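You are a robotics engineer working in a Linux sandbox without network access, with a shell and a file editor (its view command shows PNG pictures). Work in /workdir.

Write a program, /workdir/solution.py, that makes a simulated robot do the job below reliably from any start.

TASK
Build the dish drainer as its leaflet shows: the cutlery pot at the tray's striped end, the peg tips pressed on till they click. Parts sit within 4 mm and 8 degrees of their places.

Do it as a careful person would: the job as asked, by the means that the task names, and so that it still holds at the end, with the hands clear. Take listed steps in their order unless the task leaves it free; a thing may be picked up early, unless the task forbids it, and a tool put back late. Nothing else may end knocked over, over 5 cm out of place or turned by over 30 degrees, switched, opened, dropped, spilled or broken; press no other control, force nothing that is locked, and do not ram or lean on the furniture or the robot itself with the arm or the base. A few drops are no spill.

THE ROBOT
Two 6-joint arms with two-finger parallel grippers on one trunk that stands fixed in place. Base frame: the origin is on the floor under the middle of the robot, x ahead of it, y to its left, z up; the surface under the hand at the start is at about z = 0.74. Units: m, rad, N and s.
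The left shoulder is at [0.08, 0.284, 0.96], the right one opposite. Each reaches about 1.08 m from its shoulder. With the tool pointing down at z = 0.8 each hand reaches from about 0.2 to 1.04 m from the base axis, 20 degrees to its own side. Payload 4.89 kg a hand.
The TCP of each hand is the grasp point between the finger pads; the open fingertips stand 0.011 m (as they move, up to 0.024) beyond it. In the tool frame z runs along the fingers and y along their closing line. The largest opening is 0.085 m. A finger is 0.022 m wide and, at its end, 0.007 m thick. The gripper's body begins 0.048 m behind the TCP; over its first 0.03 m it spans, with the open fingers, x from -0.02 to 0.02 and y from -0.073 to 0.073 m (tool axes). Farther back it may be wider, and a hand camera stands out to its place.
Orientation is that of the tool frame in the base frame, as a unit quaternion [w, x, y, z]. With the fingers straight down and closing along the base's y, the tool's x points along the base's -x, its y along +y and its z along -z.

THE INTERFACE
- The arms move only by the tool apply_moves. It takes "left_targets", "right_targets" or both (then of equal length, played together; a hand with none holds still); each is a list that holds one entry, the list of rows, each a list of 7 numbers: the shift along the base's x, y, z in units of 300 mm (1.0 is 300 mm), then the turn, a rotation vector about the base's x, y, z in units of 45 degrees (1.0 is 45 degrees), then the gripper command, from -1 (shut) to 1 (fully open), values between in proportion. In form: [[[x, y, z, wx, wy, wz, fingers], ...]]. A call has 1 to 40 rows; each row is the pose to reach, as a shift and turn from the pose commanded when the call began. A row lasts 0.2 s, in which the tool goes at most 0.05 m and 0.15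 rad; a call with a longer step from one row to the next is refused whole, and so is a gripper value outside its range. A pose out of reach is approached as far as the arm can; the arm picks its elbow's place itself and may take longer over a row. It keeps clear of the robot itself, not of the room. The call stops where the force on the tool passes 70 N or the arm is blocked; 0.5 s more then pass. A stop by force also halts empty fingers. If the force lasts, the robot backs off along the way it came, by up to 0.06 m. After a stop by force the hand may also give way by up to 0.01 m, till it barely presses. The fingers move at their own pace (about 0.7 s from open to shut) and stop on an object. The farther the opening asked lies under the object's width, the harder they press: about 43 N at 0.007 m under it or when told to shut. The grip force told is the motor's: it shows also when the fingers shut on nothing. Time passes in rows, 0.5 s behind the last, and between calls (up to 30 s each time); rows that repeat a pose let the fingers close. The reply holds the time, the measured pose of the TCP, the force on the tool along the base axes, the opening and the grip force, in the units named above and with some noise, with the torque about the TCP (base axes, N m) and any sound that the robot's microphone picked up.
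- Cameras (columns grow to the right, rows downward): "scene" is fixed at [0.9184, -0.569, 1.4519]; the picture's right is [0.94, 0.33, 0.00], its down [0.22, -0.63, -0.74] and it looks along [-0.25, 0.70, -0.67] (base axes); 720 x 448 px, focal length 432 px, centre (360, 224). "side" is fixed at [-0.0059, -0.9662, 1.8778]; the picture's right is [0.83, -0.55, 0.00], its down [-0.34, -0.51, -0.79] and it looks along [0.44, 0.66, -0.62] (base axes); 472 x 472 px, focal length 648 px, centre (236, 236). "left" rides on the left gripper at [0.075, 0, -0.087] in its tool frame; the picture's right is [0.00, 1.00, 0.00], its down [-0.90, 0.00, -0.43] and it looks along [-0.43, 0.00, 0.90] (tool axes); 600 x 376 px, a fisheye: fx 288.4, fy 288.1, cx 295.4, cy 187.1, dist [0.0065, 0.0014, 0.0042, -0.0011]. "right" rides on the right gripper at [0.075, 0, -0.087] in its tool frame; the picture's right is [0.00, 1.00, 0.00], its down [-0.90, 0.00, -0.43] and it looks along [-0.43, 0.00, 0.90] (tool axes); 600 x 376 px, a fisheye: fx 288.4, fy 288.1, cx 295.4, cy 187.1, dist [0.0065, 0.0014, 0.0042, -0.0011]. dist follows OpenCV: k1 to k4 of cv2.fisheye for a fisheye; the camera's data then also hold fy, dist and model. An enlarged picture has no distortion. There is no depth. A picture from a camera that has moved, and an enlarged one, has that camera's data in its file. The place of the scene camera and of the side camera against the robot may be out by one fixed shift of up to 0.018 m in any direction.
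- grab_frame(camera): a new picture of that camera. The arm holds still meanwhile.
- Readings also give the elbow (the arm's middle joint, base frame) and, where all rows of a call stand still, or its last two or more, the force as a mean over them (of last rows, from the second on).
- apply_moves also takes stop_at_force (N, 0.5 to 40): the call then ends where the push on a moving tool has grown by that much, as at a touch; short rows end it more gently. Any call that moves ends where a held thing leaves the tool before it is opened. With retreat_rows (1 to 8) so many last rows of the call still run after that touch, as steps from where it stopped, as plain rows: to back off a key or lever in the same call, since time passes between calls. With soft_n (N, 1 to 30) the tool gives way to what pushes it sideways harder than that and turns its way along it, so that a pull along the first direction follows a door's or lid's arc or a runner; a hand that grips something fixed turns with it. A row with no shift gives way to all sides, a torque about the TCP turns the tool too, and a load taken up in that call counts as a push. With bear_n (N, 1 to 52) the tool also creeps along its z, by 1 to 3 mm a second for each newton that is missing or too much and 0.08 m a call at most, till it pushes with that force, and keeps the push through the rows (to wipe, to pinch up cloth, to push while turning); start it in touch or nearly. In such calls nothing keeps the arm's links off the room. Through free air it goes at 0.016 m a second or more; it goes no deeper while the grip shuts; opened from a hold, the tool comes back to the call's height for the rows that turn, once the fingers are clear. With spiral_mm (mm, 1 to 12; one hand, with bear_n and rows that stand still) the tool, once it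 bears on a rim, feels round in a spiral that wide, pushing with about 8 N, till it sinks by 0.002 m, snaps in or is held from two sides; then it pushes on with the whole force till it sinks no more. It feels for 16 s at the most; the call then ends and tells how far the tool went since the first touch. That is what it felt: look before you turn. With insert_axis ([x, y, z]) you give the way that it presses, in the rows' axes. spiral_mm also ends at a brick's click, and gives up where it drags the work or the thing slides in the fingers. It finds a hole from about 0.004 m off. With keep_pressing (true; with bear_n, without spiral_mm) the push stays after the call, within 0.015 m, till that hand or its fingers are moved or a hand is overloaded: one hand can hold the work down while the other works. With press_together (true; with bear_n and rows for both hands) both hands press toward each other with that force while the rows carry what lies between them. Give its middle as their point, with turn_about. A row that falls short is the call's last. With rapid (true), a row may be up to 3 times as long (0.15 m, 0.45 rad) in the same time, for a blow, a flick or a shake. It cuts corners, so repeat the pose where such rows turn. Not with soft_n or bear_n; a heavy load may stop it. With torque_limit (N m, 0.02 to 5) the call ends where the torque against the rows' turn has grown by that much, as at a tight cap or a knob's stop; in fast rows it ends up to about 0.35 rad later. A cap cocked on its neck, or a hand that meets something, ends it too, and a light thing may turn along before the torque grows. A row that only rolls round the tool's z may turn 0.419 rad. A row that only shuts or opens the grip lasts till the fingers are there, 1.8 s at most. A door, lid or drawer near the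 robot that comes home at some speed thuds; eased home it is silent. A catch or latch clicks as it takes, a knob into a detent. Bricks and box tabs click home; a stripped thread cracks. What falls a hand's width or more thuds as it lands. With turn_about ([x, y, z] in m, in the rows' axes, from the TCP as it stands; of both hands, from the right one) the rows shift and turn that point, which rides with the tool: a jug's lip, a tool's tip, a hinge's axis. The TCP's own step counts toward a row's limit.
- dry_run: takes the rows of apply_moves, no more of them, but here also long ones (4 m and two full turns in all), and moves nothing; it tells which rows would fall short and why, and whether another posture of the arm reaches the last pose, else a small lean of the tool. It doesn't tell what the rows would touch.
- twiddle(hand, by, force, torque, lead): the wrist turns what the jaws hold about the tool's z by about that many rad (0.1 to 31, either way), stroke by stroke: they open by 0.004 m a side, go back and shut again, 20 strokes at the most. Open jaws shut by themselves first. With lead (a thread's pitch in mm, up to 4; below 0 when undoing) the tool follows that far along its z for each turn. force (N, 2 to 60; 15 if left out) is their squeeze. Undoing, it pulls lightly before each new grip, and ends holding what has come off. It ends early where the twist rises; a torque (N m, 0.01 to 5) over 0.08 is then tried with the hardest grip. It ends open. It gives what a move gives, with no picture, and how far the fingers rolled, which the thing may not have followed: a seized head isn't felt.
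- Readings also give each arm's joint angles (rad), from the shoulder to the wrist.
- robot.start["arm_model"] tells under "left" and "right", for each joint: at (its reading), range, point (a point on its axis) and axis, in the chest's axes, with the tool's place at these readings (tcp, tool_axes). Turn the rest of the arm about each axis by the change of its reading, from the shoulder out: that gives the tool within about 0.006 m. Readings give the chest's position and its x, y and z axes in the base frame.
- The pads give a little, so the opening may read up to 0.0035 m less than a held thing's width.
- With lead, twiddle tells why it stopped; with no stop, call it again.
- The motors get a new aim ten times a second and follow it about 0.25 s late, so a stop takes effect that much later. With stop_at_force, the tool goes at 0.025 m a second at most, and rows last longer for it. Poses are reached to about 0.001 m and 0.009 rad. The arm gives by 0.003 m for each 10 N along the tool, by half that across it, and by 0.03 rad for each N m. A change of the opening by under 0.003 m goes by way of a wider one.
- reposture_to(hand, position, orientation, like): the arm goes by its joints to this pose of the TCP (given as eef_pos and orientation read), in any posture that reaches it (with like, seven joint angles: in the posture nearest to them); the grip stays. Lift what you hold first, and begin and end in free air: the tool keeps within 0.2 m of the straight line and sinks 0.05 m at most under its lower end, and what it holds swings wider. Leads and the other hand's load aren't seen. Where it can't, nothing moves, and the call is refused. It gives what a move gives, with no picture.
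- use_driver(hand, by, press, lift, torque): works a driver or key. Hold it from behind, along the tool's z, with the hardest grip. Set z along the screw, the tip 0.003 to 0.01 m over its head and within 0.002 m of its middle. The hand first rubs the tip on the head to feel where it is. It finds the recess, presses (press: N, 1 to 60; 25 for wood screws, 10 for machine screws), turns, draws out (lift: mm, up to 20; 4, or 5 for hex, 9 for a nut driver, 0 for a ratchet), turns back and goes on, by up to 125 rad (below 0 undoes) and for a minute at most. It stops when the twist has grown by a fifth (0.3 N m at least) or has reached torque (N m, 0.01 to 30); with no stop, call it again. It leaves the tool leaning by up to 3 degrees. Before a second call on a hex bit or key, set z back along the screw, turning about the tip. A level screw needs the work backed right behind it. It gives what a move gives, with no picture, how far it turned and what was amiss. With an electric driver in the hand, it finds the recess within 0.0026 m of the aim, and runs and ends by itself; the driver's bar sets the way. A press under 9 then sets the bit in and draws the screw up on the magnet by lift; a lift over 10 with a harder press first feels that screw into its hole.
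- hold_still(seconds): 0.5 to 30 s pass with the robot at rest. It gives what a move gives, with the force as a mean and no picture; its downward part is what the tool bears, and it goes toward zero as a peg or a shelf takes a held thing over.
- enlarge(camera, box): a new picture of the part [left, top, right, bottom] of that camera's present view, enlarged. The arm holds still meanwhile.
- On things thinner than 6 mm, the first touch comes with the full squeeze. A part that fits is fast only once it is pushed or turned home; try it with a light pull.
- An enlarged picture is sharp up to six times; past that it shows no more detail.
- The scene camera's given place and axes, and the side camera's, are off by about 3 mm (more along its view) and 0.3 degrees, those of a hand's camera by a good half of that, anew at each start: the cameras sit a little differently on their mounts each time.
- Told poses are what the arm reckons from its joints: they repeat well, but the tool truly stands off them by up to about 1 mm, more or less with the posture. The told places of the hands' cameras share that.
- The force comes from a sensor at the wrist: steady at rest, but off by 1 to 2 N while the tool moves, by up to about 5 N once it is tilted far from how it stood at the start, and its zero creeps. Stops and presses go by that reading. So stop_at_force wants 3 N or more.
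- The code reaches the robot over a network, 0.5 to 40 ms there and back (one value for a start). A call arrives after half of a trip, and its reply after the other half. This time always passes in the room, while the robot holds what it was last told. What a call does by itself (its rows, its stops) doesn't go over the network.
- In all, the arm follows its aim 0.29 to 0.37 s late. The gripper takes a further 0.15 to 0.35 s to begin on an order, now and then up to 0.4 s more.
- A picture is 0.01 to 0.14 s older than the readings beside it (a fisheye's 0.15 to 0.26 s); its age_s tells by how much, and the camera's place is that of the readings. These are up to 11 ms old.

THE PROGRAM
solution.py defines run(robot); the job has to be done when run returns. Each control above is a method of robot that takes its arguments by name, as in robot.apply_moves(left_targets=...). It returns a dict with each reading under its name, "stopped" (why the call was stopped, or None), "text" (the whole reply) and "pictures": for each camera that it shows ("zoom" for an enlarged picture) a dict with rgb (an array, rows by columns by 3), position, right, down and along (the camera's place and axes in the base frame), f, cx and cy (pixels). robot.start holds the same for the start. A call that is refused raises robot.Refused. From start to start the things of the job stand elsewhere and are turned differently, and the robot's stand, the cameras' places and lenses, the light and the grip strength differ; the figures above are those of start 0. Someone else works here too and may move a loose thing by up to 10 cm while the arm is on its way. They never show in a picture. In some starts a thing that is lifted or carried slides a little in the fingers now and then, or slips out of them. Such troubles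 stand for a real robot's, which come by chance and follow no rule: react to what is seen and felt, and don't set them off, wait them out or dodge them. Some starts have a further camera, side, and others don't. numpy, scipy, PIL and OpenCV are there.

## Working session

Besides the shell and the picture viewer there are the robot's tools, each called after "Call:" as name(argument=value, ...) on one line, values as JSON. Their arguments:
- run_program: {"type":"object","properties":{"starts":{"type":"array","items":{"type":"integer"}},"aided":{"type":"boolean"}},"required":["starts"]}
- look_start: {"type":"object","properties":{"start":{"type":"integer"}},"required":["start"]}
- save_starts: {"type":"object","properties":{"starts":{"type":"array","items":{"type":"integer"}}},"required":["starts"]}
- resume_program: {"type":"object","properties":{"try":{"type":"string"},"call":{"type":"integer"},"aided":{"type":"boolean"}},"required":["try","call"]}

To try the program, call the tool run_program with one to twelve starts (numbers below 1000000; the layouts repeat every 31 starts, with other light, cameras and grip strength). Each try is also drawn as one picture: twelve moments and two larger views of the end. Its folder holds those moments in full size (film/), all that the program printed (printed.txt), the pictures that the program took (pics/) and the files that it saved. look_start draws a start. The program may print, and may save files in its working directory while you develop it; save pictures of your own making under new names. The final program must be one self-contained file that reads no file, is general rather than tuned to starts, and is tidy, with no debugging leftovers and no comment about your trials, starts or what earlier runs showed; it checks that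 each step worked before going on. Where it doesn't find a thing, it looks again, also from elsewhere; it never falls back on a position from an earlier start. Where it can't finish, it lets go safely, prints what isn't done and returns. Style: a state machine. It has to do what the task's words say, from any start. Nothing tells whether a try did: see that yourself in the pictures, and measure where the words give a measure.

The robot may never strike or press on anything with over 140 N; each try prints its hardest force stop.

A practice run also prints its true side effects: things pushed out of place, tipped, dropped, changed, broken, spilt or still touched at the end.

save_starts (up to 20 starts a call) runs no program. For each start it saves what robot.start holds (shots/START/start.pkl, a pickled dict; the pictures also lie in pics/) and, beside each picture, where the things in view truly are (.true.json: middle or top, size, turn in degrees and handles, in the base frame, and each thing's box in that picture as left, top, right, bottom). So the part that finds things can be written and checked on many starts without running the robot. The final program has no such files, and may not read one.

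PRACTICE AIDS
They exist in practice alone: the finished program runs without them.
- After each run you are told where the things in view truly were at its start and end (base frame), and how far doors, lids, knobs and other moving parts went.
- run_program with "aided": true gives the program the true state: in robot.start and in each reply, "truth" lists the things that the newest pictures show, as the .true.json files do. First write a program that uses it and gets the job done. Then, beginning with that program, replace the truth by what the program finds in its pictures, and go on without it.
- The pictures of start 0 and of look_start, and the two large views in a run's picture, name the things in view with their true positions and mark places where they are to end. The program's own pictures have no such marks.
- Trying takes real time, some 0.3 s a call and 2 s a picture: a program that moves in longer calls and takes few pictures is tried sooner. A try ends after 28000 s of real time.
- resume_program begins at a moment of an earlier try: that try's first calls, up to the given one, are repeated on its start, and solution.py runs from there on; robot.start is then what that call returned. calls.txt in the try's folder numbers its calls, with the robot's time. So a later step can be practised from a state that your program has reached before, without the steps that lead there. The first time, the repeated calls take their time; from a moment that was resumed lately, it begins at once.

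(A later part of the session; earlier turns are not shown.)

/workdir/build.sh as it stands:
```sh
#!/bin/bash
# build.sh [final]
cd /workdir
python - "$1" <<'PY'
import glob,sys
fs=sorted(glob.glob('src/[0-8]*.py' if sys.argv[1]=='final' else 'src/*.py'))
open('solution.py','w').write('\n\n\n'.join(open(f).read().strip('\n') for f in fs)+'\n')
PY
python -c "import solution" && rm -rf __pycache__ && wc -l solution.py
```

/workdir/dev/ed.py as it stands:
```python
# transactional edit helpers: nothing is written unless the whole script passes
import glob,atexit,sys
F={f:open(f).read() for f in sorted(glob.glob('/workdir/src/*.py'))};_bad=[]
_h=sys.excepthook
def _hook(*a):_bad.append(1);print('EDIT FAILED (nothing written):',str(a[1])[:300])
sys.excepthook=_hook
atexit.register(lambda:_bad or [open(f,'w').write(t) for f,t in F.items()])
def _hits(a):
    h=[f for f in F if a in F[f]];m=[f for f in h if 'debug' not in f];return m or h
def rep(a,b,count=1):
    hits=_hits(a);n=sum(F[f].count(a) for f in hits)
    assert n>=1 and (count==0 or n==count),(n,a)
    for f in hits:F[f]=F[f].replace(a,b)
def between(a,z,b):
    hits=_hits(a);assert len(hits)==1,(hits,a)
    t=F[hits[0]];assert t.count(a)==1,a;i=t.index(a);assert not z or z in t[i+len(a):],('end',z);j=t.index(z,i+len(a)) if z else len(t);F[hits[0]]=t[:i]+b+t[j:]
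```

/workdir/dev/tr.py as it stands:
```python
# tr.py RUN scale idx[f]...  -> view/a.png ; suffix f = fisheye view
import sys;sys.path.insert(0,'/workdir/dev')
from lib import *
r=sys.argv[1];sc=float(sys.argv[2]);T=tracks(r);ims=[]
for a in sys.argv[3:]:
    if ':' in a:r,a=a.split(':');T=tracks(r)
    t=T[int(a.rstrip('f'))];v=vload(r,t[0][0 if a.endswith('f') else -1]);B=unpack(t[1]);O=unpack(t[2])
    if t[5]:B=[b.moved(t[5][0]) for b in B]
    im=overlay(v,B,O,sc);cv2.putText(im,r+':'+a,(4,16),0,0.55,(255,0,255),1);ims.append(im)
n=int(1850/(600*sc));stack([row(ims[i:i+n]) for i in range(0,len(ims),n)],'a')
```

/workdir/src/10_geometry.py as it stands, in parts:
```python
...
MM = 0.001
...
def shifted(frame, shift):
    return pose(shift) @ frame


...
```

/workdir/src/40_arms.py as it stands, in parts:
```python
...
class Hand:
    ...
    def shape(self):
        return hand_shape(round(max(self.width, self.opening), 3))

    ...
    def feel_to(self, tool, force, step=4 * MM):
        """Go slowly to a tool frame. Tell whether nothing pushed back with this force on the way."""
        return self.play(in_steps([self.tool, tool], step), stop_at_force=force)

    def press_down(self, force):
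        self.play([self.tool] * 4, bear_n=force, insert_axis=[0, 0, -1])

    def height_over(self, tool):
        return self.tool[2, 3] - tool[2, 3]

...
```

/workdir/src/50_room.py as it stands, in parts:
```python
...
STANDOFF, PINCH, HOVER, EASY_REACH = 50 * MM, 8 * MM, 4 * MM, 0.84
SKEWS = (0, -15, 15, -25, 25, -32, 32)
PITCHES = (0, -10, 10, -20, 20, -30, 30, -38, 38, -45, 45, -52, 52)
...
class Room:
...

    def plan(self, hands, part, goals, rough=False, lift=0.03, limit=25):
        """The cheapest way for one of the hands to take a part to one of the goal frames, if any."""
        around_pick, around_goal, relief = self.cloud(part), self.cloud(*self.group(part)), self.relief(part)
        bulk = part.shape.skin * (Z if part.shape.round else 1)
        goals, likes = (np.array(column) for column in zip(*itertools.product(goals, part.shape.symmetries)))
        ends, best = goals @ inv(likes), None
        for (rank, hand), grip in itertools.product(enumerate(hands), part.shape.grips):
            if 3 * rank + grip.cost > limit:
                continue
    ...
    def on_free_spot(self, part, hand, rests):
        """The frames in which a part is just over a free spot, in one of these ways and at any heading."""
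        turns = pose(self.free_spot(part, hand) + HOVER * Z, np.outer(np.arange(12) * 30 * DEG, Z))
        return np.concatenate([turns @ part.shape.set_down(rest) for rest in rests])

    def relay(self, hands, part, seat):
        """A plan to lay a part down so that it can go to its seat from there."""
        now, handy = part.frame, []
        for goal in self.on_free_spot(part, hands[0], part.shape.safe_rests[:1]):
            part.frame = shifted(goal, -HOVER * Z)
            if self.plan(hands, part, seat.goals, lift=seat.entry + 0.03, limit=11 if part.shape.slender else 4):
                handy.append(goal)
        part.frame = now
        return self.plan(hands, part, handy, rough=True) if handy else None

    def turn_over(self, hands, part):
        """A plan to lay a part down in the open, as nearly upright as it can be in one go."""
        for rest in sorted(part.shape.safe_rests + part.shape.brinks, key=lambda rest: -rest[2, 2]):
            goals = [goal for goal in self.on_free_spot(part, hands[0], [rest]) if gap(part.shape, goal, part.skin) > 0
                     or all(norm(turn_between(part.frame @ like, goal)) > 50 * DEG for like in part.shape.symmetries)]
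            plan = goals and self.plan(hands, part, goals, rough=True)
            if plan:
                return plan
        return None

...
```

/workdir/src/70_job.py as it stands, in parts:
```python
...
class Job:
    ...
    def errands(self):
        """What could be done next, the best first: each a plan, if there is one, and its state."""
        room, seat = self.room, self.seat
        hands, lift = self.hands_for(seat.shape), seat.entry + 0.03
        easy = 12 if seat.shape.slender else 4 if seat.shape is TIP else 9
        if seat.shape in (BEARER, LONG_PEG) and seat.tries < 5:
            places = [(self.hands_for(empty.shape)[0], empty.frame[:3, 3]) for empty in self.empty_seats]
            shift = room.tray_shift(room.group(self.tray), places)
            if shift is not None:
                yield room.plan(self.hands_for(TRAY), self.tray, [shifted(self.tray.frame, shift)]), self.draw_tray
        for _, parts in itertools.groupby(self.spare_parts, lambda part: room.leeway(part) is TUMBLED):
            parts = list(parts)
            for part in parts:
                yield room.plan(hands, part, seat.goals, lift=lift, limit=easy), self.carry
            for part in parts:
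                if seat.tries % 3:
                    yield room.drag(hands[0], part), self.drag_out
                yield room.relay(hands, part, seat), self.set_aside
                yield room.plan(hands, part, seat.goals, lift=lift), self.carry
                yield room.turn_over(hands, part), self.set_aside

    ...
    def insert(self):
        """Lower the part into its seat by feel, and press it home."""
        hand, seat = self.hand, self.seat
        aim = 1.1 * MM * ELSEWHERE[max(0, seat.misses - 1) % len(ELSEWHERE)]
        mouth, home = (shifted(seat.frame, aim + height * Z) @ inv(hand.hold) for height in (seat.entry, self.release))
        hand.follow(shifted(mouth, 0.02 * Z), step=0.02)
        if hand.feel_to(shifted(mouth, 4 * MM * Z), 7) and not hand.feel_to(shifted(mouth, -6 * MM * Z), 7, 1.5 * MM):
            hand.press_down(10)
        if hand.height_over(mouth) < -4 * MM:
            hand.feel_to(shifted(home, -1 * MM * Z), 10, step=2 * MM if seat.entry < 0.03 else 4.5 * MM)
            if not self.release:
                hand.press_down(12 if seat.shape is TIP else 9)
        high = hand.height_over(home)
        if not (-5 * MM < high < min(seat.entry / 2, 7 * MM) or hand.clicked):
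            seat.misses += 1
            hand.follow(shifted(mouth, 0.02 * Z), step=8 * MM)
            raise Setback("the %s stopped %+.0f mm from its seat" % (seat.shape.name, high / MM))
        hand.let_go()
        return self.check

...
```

```bash
cd /workdir/runs; grep -n "track#\|find#\|confirm#\|plan \|PRINT\|room" 016_start49/log.txt | sed -n '10,62p' | cut -c1-170; cd ..; python dev/tr.py 016_start49 1 24 13 14
```

```text
33:   room 0.7404918951801116 0.696 0.382 [1014.  148.  740.] r[-3.  0.  0.]
35:   plan tray left cost 0.0 grip [  0.  -93.5  15. ] tilt 0 draw_tray 0.2s goal [624.9 111.6 741.8] r[-21.3  -0.    0. ]
38:   track#0 v14 tray(1) share 0.97 n323 d[-0.  -0.9 -0.2] t[-0.  -0.   0.1] -> [804.9 110.8 741.7] r[-21.3  -0.    0. ]
46:   track#1 v16 tray(1) share 0.98 n321 d[ 0.3 -1.1 -0.2] t[-0.  -0.  -0.4] -> [625.2 110.4 741.5] r[-21.6  -0.    0. ]
48:   plan bearer left cost 1.9 grip [ 0.  0. 19.] tilt 10 carry 0.0s goal [527.6 149.1 745.5] r[68.4  0.   0. ]
51:   track#2 v18 bearer(1) share 0.92 n304 d[ 0.2 -1.5  0.5] t[-0.  -0.   0.2] -> [711.2 549.2 741. ] r[142.5   0.   -0. ]
59:PRINT Setback in carry: the bearer has slipped out of the fingers.
71:   track#3 v23 tray(1) share 0.75 n601 d[0.3 1.2 0.2] t[-0.  -0.  -0.1] -> [625.5 111.5 741.7] r[-21.7  -0.    0. ]
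72:   track#4 v23 peg block(1) share 0.99 n276 d[ 0.1 -0.4  0.1] t[-0.  -0.  -0.4] -> [802.5 -82.2 740.6] r[-0.3 -0.  -0. ]
78:   find#9 v23 bearer 7 [719.9 552.5 752.5] r[137.5   0.   89.1] 6.4s
83:   confirm#5 v26 bearer starts 7 share 0.98 n490 [720.2 552.6 752.7] r[137.6  -0.1  89.7]
84:   confirm#6 v26 bearer starts 4 share 0.98 n490 [720.2 552.6 752.7] r[137.6  -0.1  89.7]
87:   plan bearer left cost 6.3 grip [  0. -10.  14.] tilt 20 set_aside 6.6s goal [522.  486.2 755.5] r[180.   0.  90.]
90:   track#7 v28 bearer(1) share 0.93 n277 d[ 0.4 -0.5 -0.7] t[ 0.4 -0.6 -0.1] -> [720.5 552.1 751.9] r[137.5   0.1  89. ]
98:   track#8 v29 bearer(1) share 0.99 n73 d[-0.4  0.  -0.8] t[0.  0.2 0.1] -> [521.9 486.2 784.3] r[-179.9   -0.    89.8]
103:   track#9 v31 bearer(1) share 0.95 n279 d[0.2 0.8 0.4] t[ 1.4 -0.1  0.2] -> [522.2 487.  751.6] r[-179.8    0.1   88.6]
105:   plan bearer left cost 1.9 grip [ 0.   0.  30.5] tilt 0 set_aside 5.1s goal [510.1 493.1 755.5] r[120.   0.  90.]
108:   track#10 v33 bearer(1) share 0.97 n324 d[-0.4 -0.   0.1] t[-1.2  0.  -0. ] -> [521.8 487.  752. ] r[-179.8    0.    89.9]
116:   track#11 v34 bearer(1) share 0.85 n144 d[-0.3 -0.1  0.2] t[ 0.2 -0.1 -0. ] -> [509.7 493.4 785.5] r[120.2  -0.3  89.8]
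121:   track#12 v36 bearer(1) share 0.98 n324 d[ 0.1 -0.3  0.7] t[ 0.1 -0.1 -0.3] -> [510.1 492.9 752.1] r[119.7  -0.   89.8]
123:   plan bearer left cost 21.7 grip [ 0.   0.  27.5] tilt 33 set_aside 1.9s goal [522.  500.  744.5] r[90.  0.  0.]
127:   track#13 v38 bearer(1) share 0.83 n376 d[-0.1 -0.2 -0.3] t[-0.3  0.2  0.1] -> [510.1 492.7 751.9] r[119.8   0.1  90.1]
132:PRINT Setback in grasp: the fingers did not get the bearer.
138:   plan bearer left cost 24.1 grip [ 0.   0.  27.5] tilt 33 set_aside 2.4s goal [522.  500.  744.5] r[90.  0.  0.]
141:   track#14 v40 bearer(1) None
142:PRINT Setback in approach: the bearer is not where it should be.
154:   track#15 v45 tray(1) share 0.78 n801 d[ 0.6  0.7 -0.1] t[-0.  -0.  -0.2] -> [625.8 111.1 741.4] r[-21.8  -0.   -0. ]
155:   track#16 v45 peg block(1) share 0.97 n375 d[ 0.4 -0.2 -0.1] t[-0.  -0.  -0.2] -> [802.9 -82.3 740.4] r[-0.5 -0.  -0. ]
157:   find#10 v45 bearer 9 [472.6 507.1 751.5] r[-47.9   0.2 -89.5] 4.0s
162:   confirm#17 v48 bearer starts 9 share 0.95 n471 [472.5 507.5 752.5] r[-47.9   0.1 -89.9]
163:   confirm#18 v48 bearer starts 4 share 0.95 n471 [472.5 507.5 752.5] r[132.1  -0.1  89.9]
166:   plan bearer left cost 1.9 grip [ 0.   0.  30.5] tilt 0 set_aside 5.6s goal [470.1 506.9 755.5] r[60.  0. 90.]
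169:   track#19 v50 bearer(1) share 0.97 n324 d[-0.  -0.2 -0.5] t[ 0.1 -0.1 -0.1] -> [472.4 507.3 752. ] r[132.1  -0.1  89.8]
177:   track#20 v51 bearer(1) share 0.86 n142 d[-0.5  0.3 -0.2] t[-0.2 -0.4 -0. ] -> [469.2 507.7 785.3] r[59.9  0.1 89.6]
182:   track#21 v53 bearer(1) share 0.98 n324 d[0.3 0.1 0.8] t[-0.  -0.4  0. ] -> [470.4 506.9 752.2] r[60.  -0.2 89.7]
184:   plan bearer left cost 8.1 grip [ 0.   0.  27.5] tilt 30 carry 0.2s goal [527.6 149.1 745.5] r[68.4  0.   0. ]
188:   track#22 v55 bearer(1) share 0.90 n381 d[ 0.  -0.1 -0.3] t[ 0.1  0.4 -0.1] -> [470.4 506.9 752. ] r[59.9 -0.  90. ]
197:   track#23 v56 bearer(1) share 0.99 n92 d[-0.5  0.3 -4.6] t[0.1 0.1 0.1] -> [537.4 144.  875.8] r[68.4 -0.1  0.2]
198:   track#24 v58 tray(1) None
199:PRINT Setback in carry: the tray is not where it should be.
208:   track#25 v63 peg block(1) share 0.81 n500 d[-0.4 -0.4 -0.1] t[-0.  -0.   0.5] -> [802.5 -82.7 740.4] r[-0.1 -0.  -0. ]
210:   find#11 v63 tray 5 [625.1 110.6 741. ] r[-21.6  -0.    0. ] 1.0s
215:   confirm#26 v66 tray starts 6 share 1.00 n478 [625.3 111.  741.1] r[-21.7  -0.    0. ]
216:   confirm#27 v66 tray starts 1 share 1.00 n478 [625.3 111.  741.1] r[-21.7  -0.    0. ]
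220:   track#28 v67 bearer(1) share 0.99 n92 d[ 0.  0. -0.] t[0. 0. 0.] -> [577.6 115.4 775. ] r[68.4 -0.4  0.2]
221:   track#29 v69 tray(1) share 0.99 n106 d[ 0.7 -0.2 -0.3] t[-0.  -0.   0.1] -> [626.  110.8 740.8] r[-21.6  -0.    0. ]
231:   track#30 v71 tray(1) share 1.00 n88 d[ 0.1 -0.1 -0.2] t[-0. -0.  0.] -> [626.1 110.7 740.6] r[-21.5  -0.    0. ]
232:   track#31 v71 bearer(1) share 0.87 n328 d[ 0.3 -0.3 -0.2] t[-0.  -0.  -0.1] -> [528.7 149.  744.4] r[68.4 -0.  -0. ]
235:   plan bearer left cost 0.3 grip [ 0.  0. 19.] tilt 0 carry 0.0s goal [723.8  72.2 744.6] r[68.5  0.   0. ]
238:   track#32 v73 bearer(1) share 0.93 n294 d[-0.3 -0.9  0.4] t[-0.  -0.  -0.2] -> [922.5 474.  741.3] r[176.5   0.   -0. ]
247:   track#33 v74 bearer(1) share 0.96 n92 d[0.1 0.3 0.2] t[ 0.2 -0.1  0.1] -> [763.7  73.1 880.4] r[68.5 -0.2 -0.1]
248:   track#34 v76 tray(2) share 0.97 n332 d[-1.6  0.5  0.5] t[ 0.   0.  -0.1] -> [624.5 111.3 741.1] r[-21.6  -0.    0. ]
258:   track#35 v78 tray(2) share 0.98 n415 d[ 0.  -0.4  0.5] t[ 0.  0. -0.] -> [624.5 110.9 741.6] r[-21.6   0.    0. ]
```

View /workdir/view/a.png

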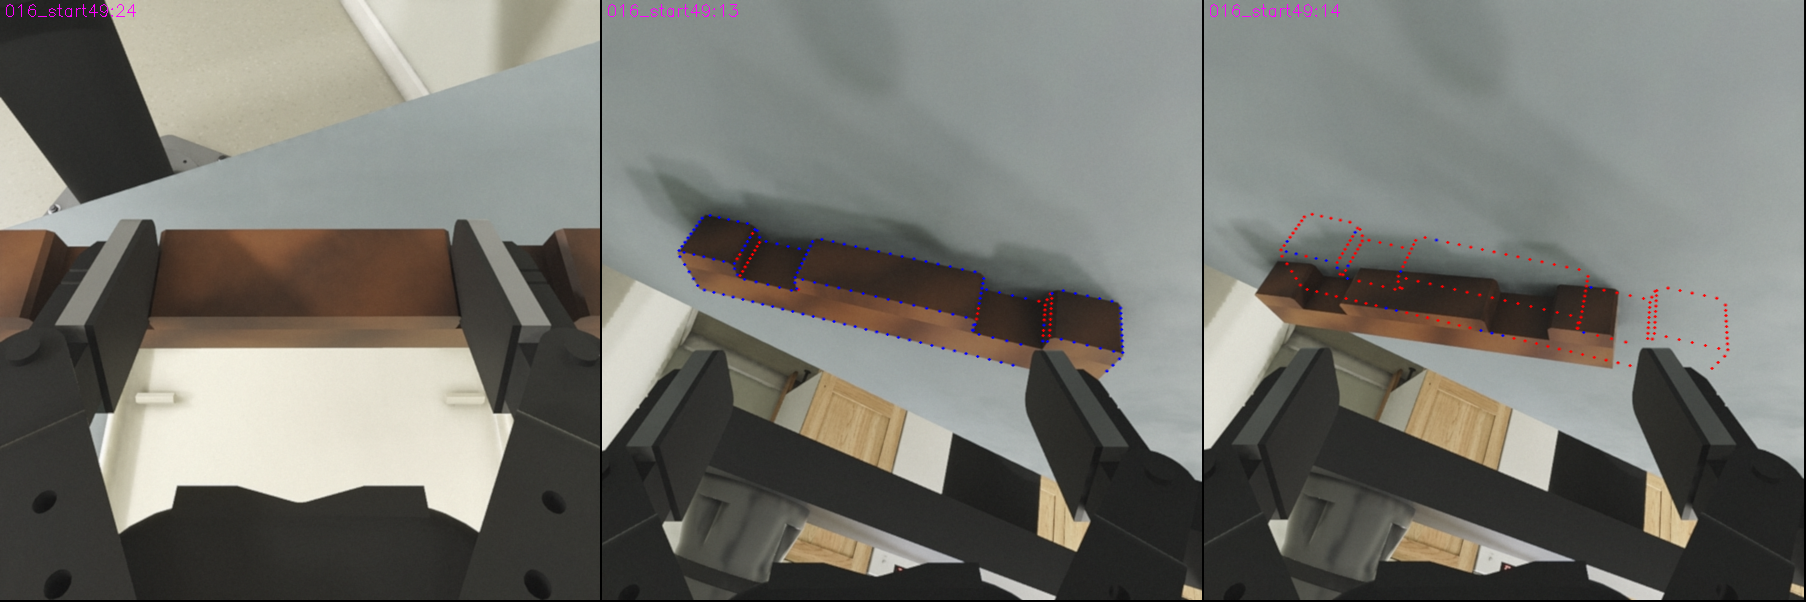

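```bash
cd /workdir/dev; export OMP_NUM_THREADS=1; python - <<'E'
from ed import *
between('''    def relay(self''','''    def turn_over''','''    def relay(self, hands, part, seat, easy):
        """A plan to lay a part down, upright for choice, so that it goes easily to its seat from there."""
        now, best, limit = part.frame, None, COSTLY
        for rest in part.shape.safe_rests:
            handy = []
            for goal in self.on_free_spot(part, hands[0], [rest]) if limit > 2 else []:
                part.frame = shifted(goal, -HOVER * Z)
                if self.plan(hands, part, seat.goals, lift=seat.entry + 0.03, limit=easy - 0.5):
                    handy.append(goal)
            part.frame = now
            plan = handy and self.plan(hands, part, handy, rough=True, limit=limit)
            if plan:
                best, limit = plan, plan.cost - 9
        return best

''')
rep('''lift=0.03, limit=25):''','''lift=0.03, limit=COSTLY):''')
rep('''SKEWS = (0,''','''COSTLY = 25
SKEWS = (0,''')
rep('''room.relay(hands, part, seat)''','''room.relay(hands, part, seat, easy)''')
rep('''        if hand.feel_to(shifted(mouth, 4 * MM * Z), 7) and not hand.feel_to(shifted(mouth, -6 * MM * Z), 7, 1.5 * MM):
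            hand.press_down(10)
''','''        if hand.feel_to(shifted(mouth, 4 * MM * Z), 7):
            if not hand.feel_to(shifted(mouth, -6 * MM * Z), 7, 1.5 * MM) or hand.height_over(mouth) > -4 * MM:
                hand.press_down(10)
''')
E
cd ..; python dev/replan.py 016_start49:6 016_start49:12 &  python dev/replan.py 015_start5:90 016_start49:9; wait
```

```text
016_start49:6 set_aside c7 tilt20 [-212.  -53.] carry c8 tilt30 [  19. -351.] 7s
015_start5:90 drag_out c0 tilt15 [ 0. 20.] set_aside c5 tilt10 [-302. -177.] carry c11 tilt45 [101. 209.] 12s
016_start49:12 set_aside c2 tilt0 [-2.  7.] carry c8 tilt30 [  19. -351.] 7s
016_start49:9 set_aside c2 tilt0 [-14.  13.] carry c8 tilt30 [  19. -351.] 9s
```

```bash
cd /workdir; sed -i 's/^FORCE = .*/FORCE = {"bearer": [0.3, 0.3], "rail": [0.4, 0.4], "pot": [0.8], "tip": [0.5, 0.5], "divider": [0.9]}/' src/90_debug.py; ./build.sh; cp -r src dev/bak/src_017
```

```text
2083 solution.py
```

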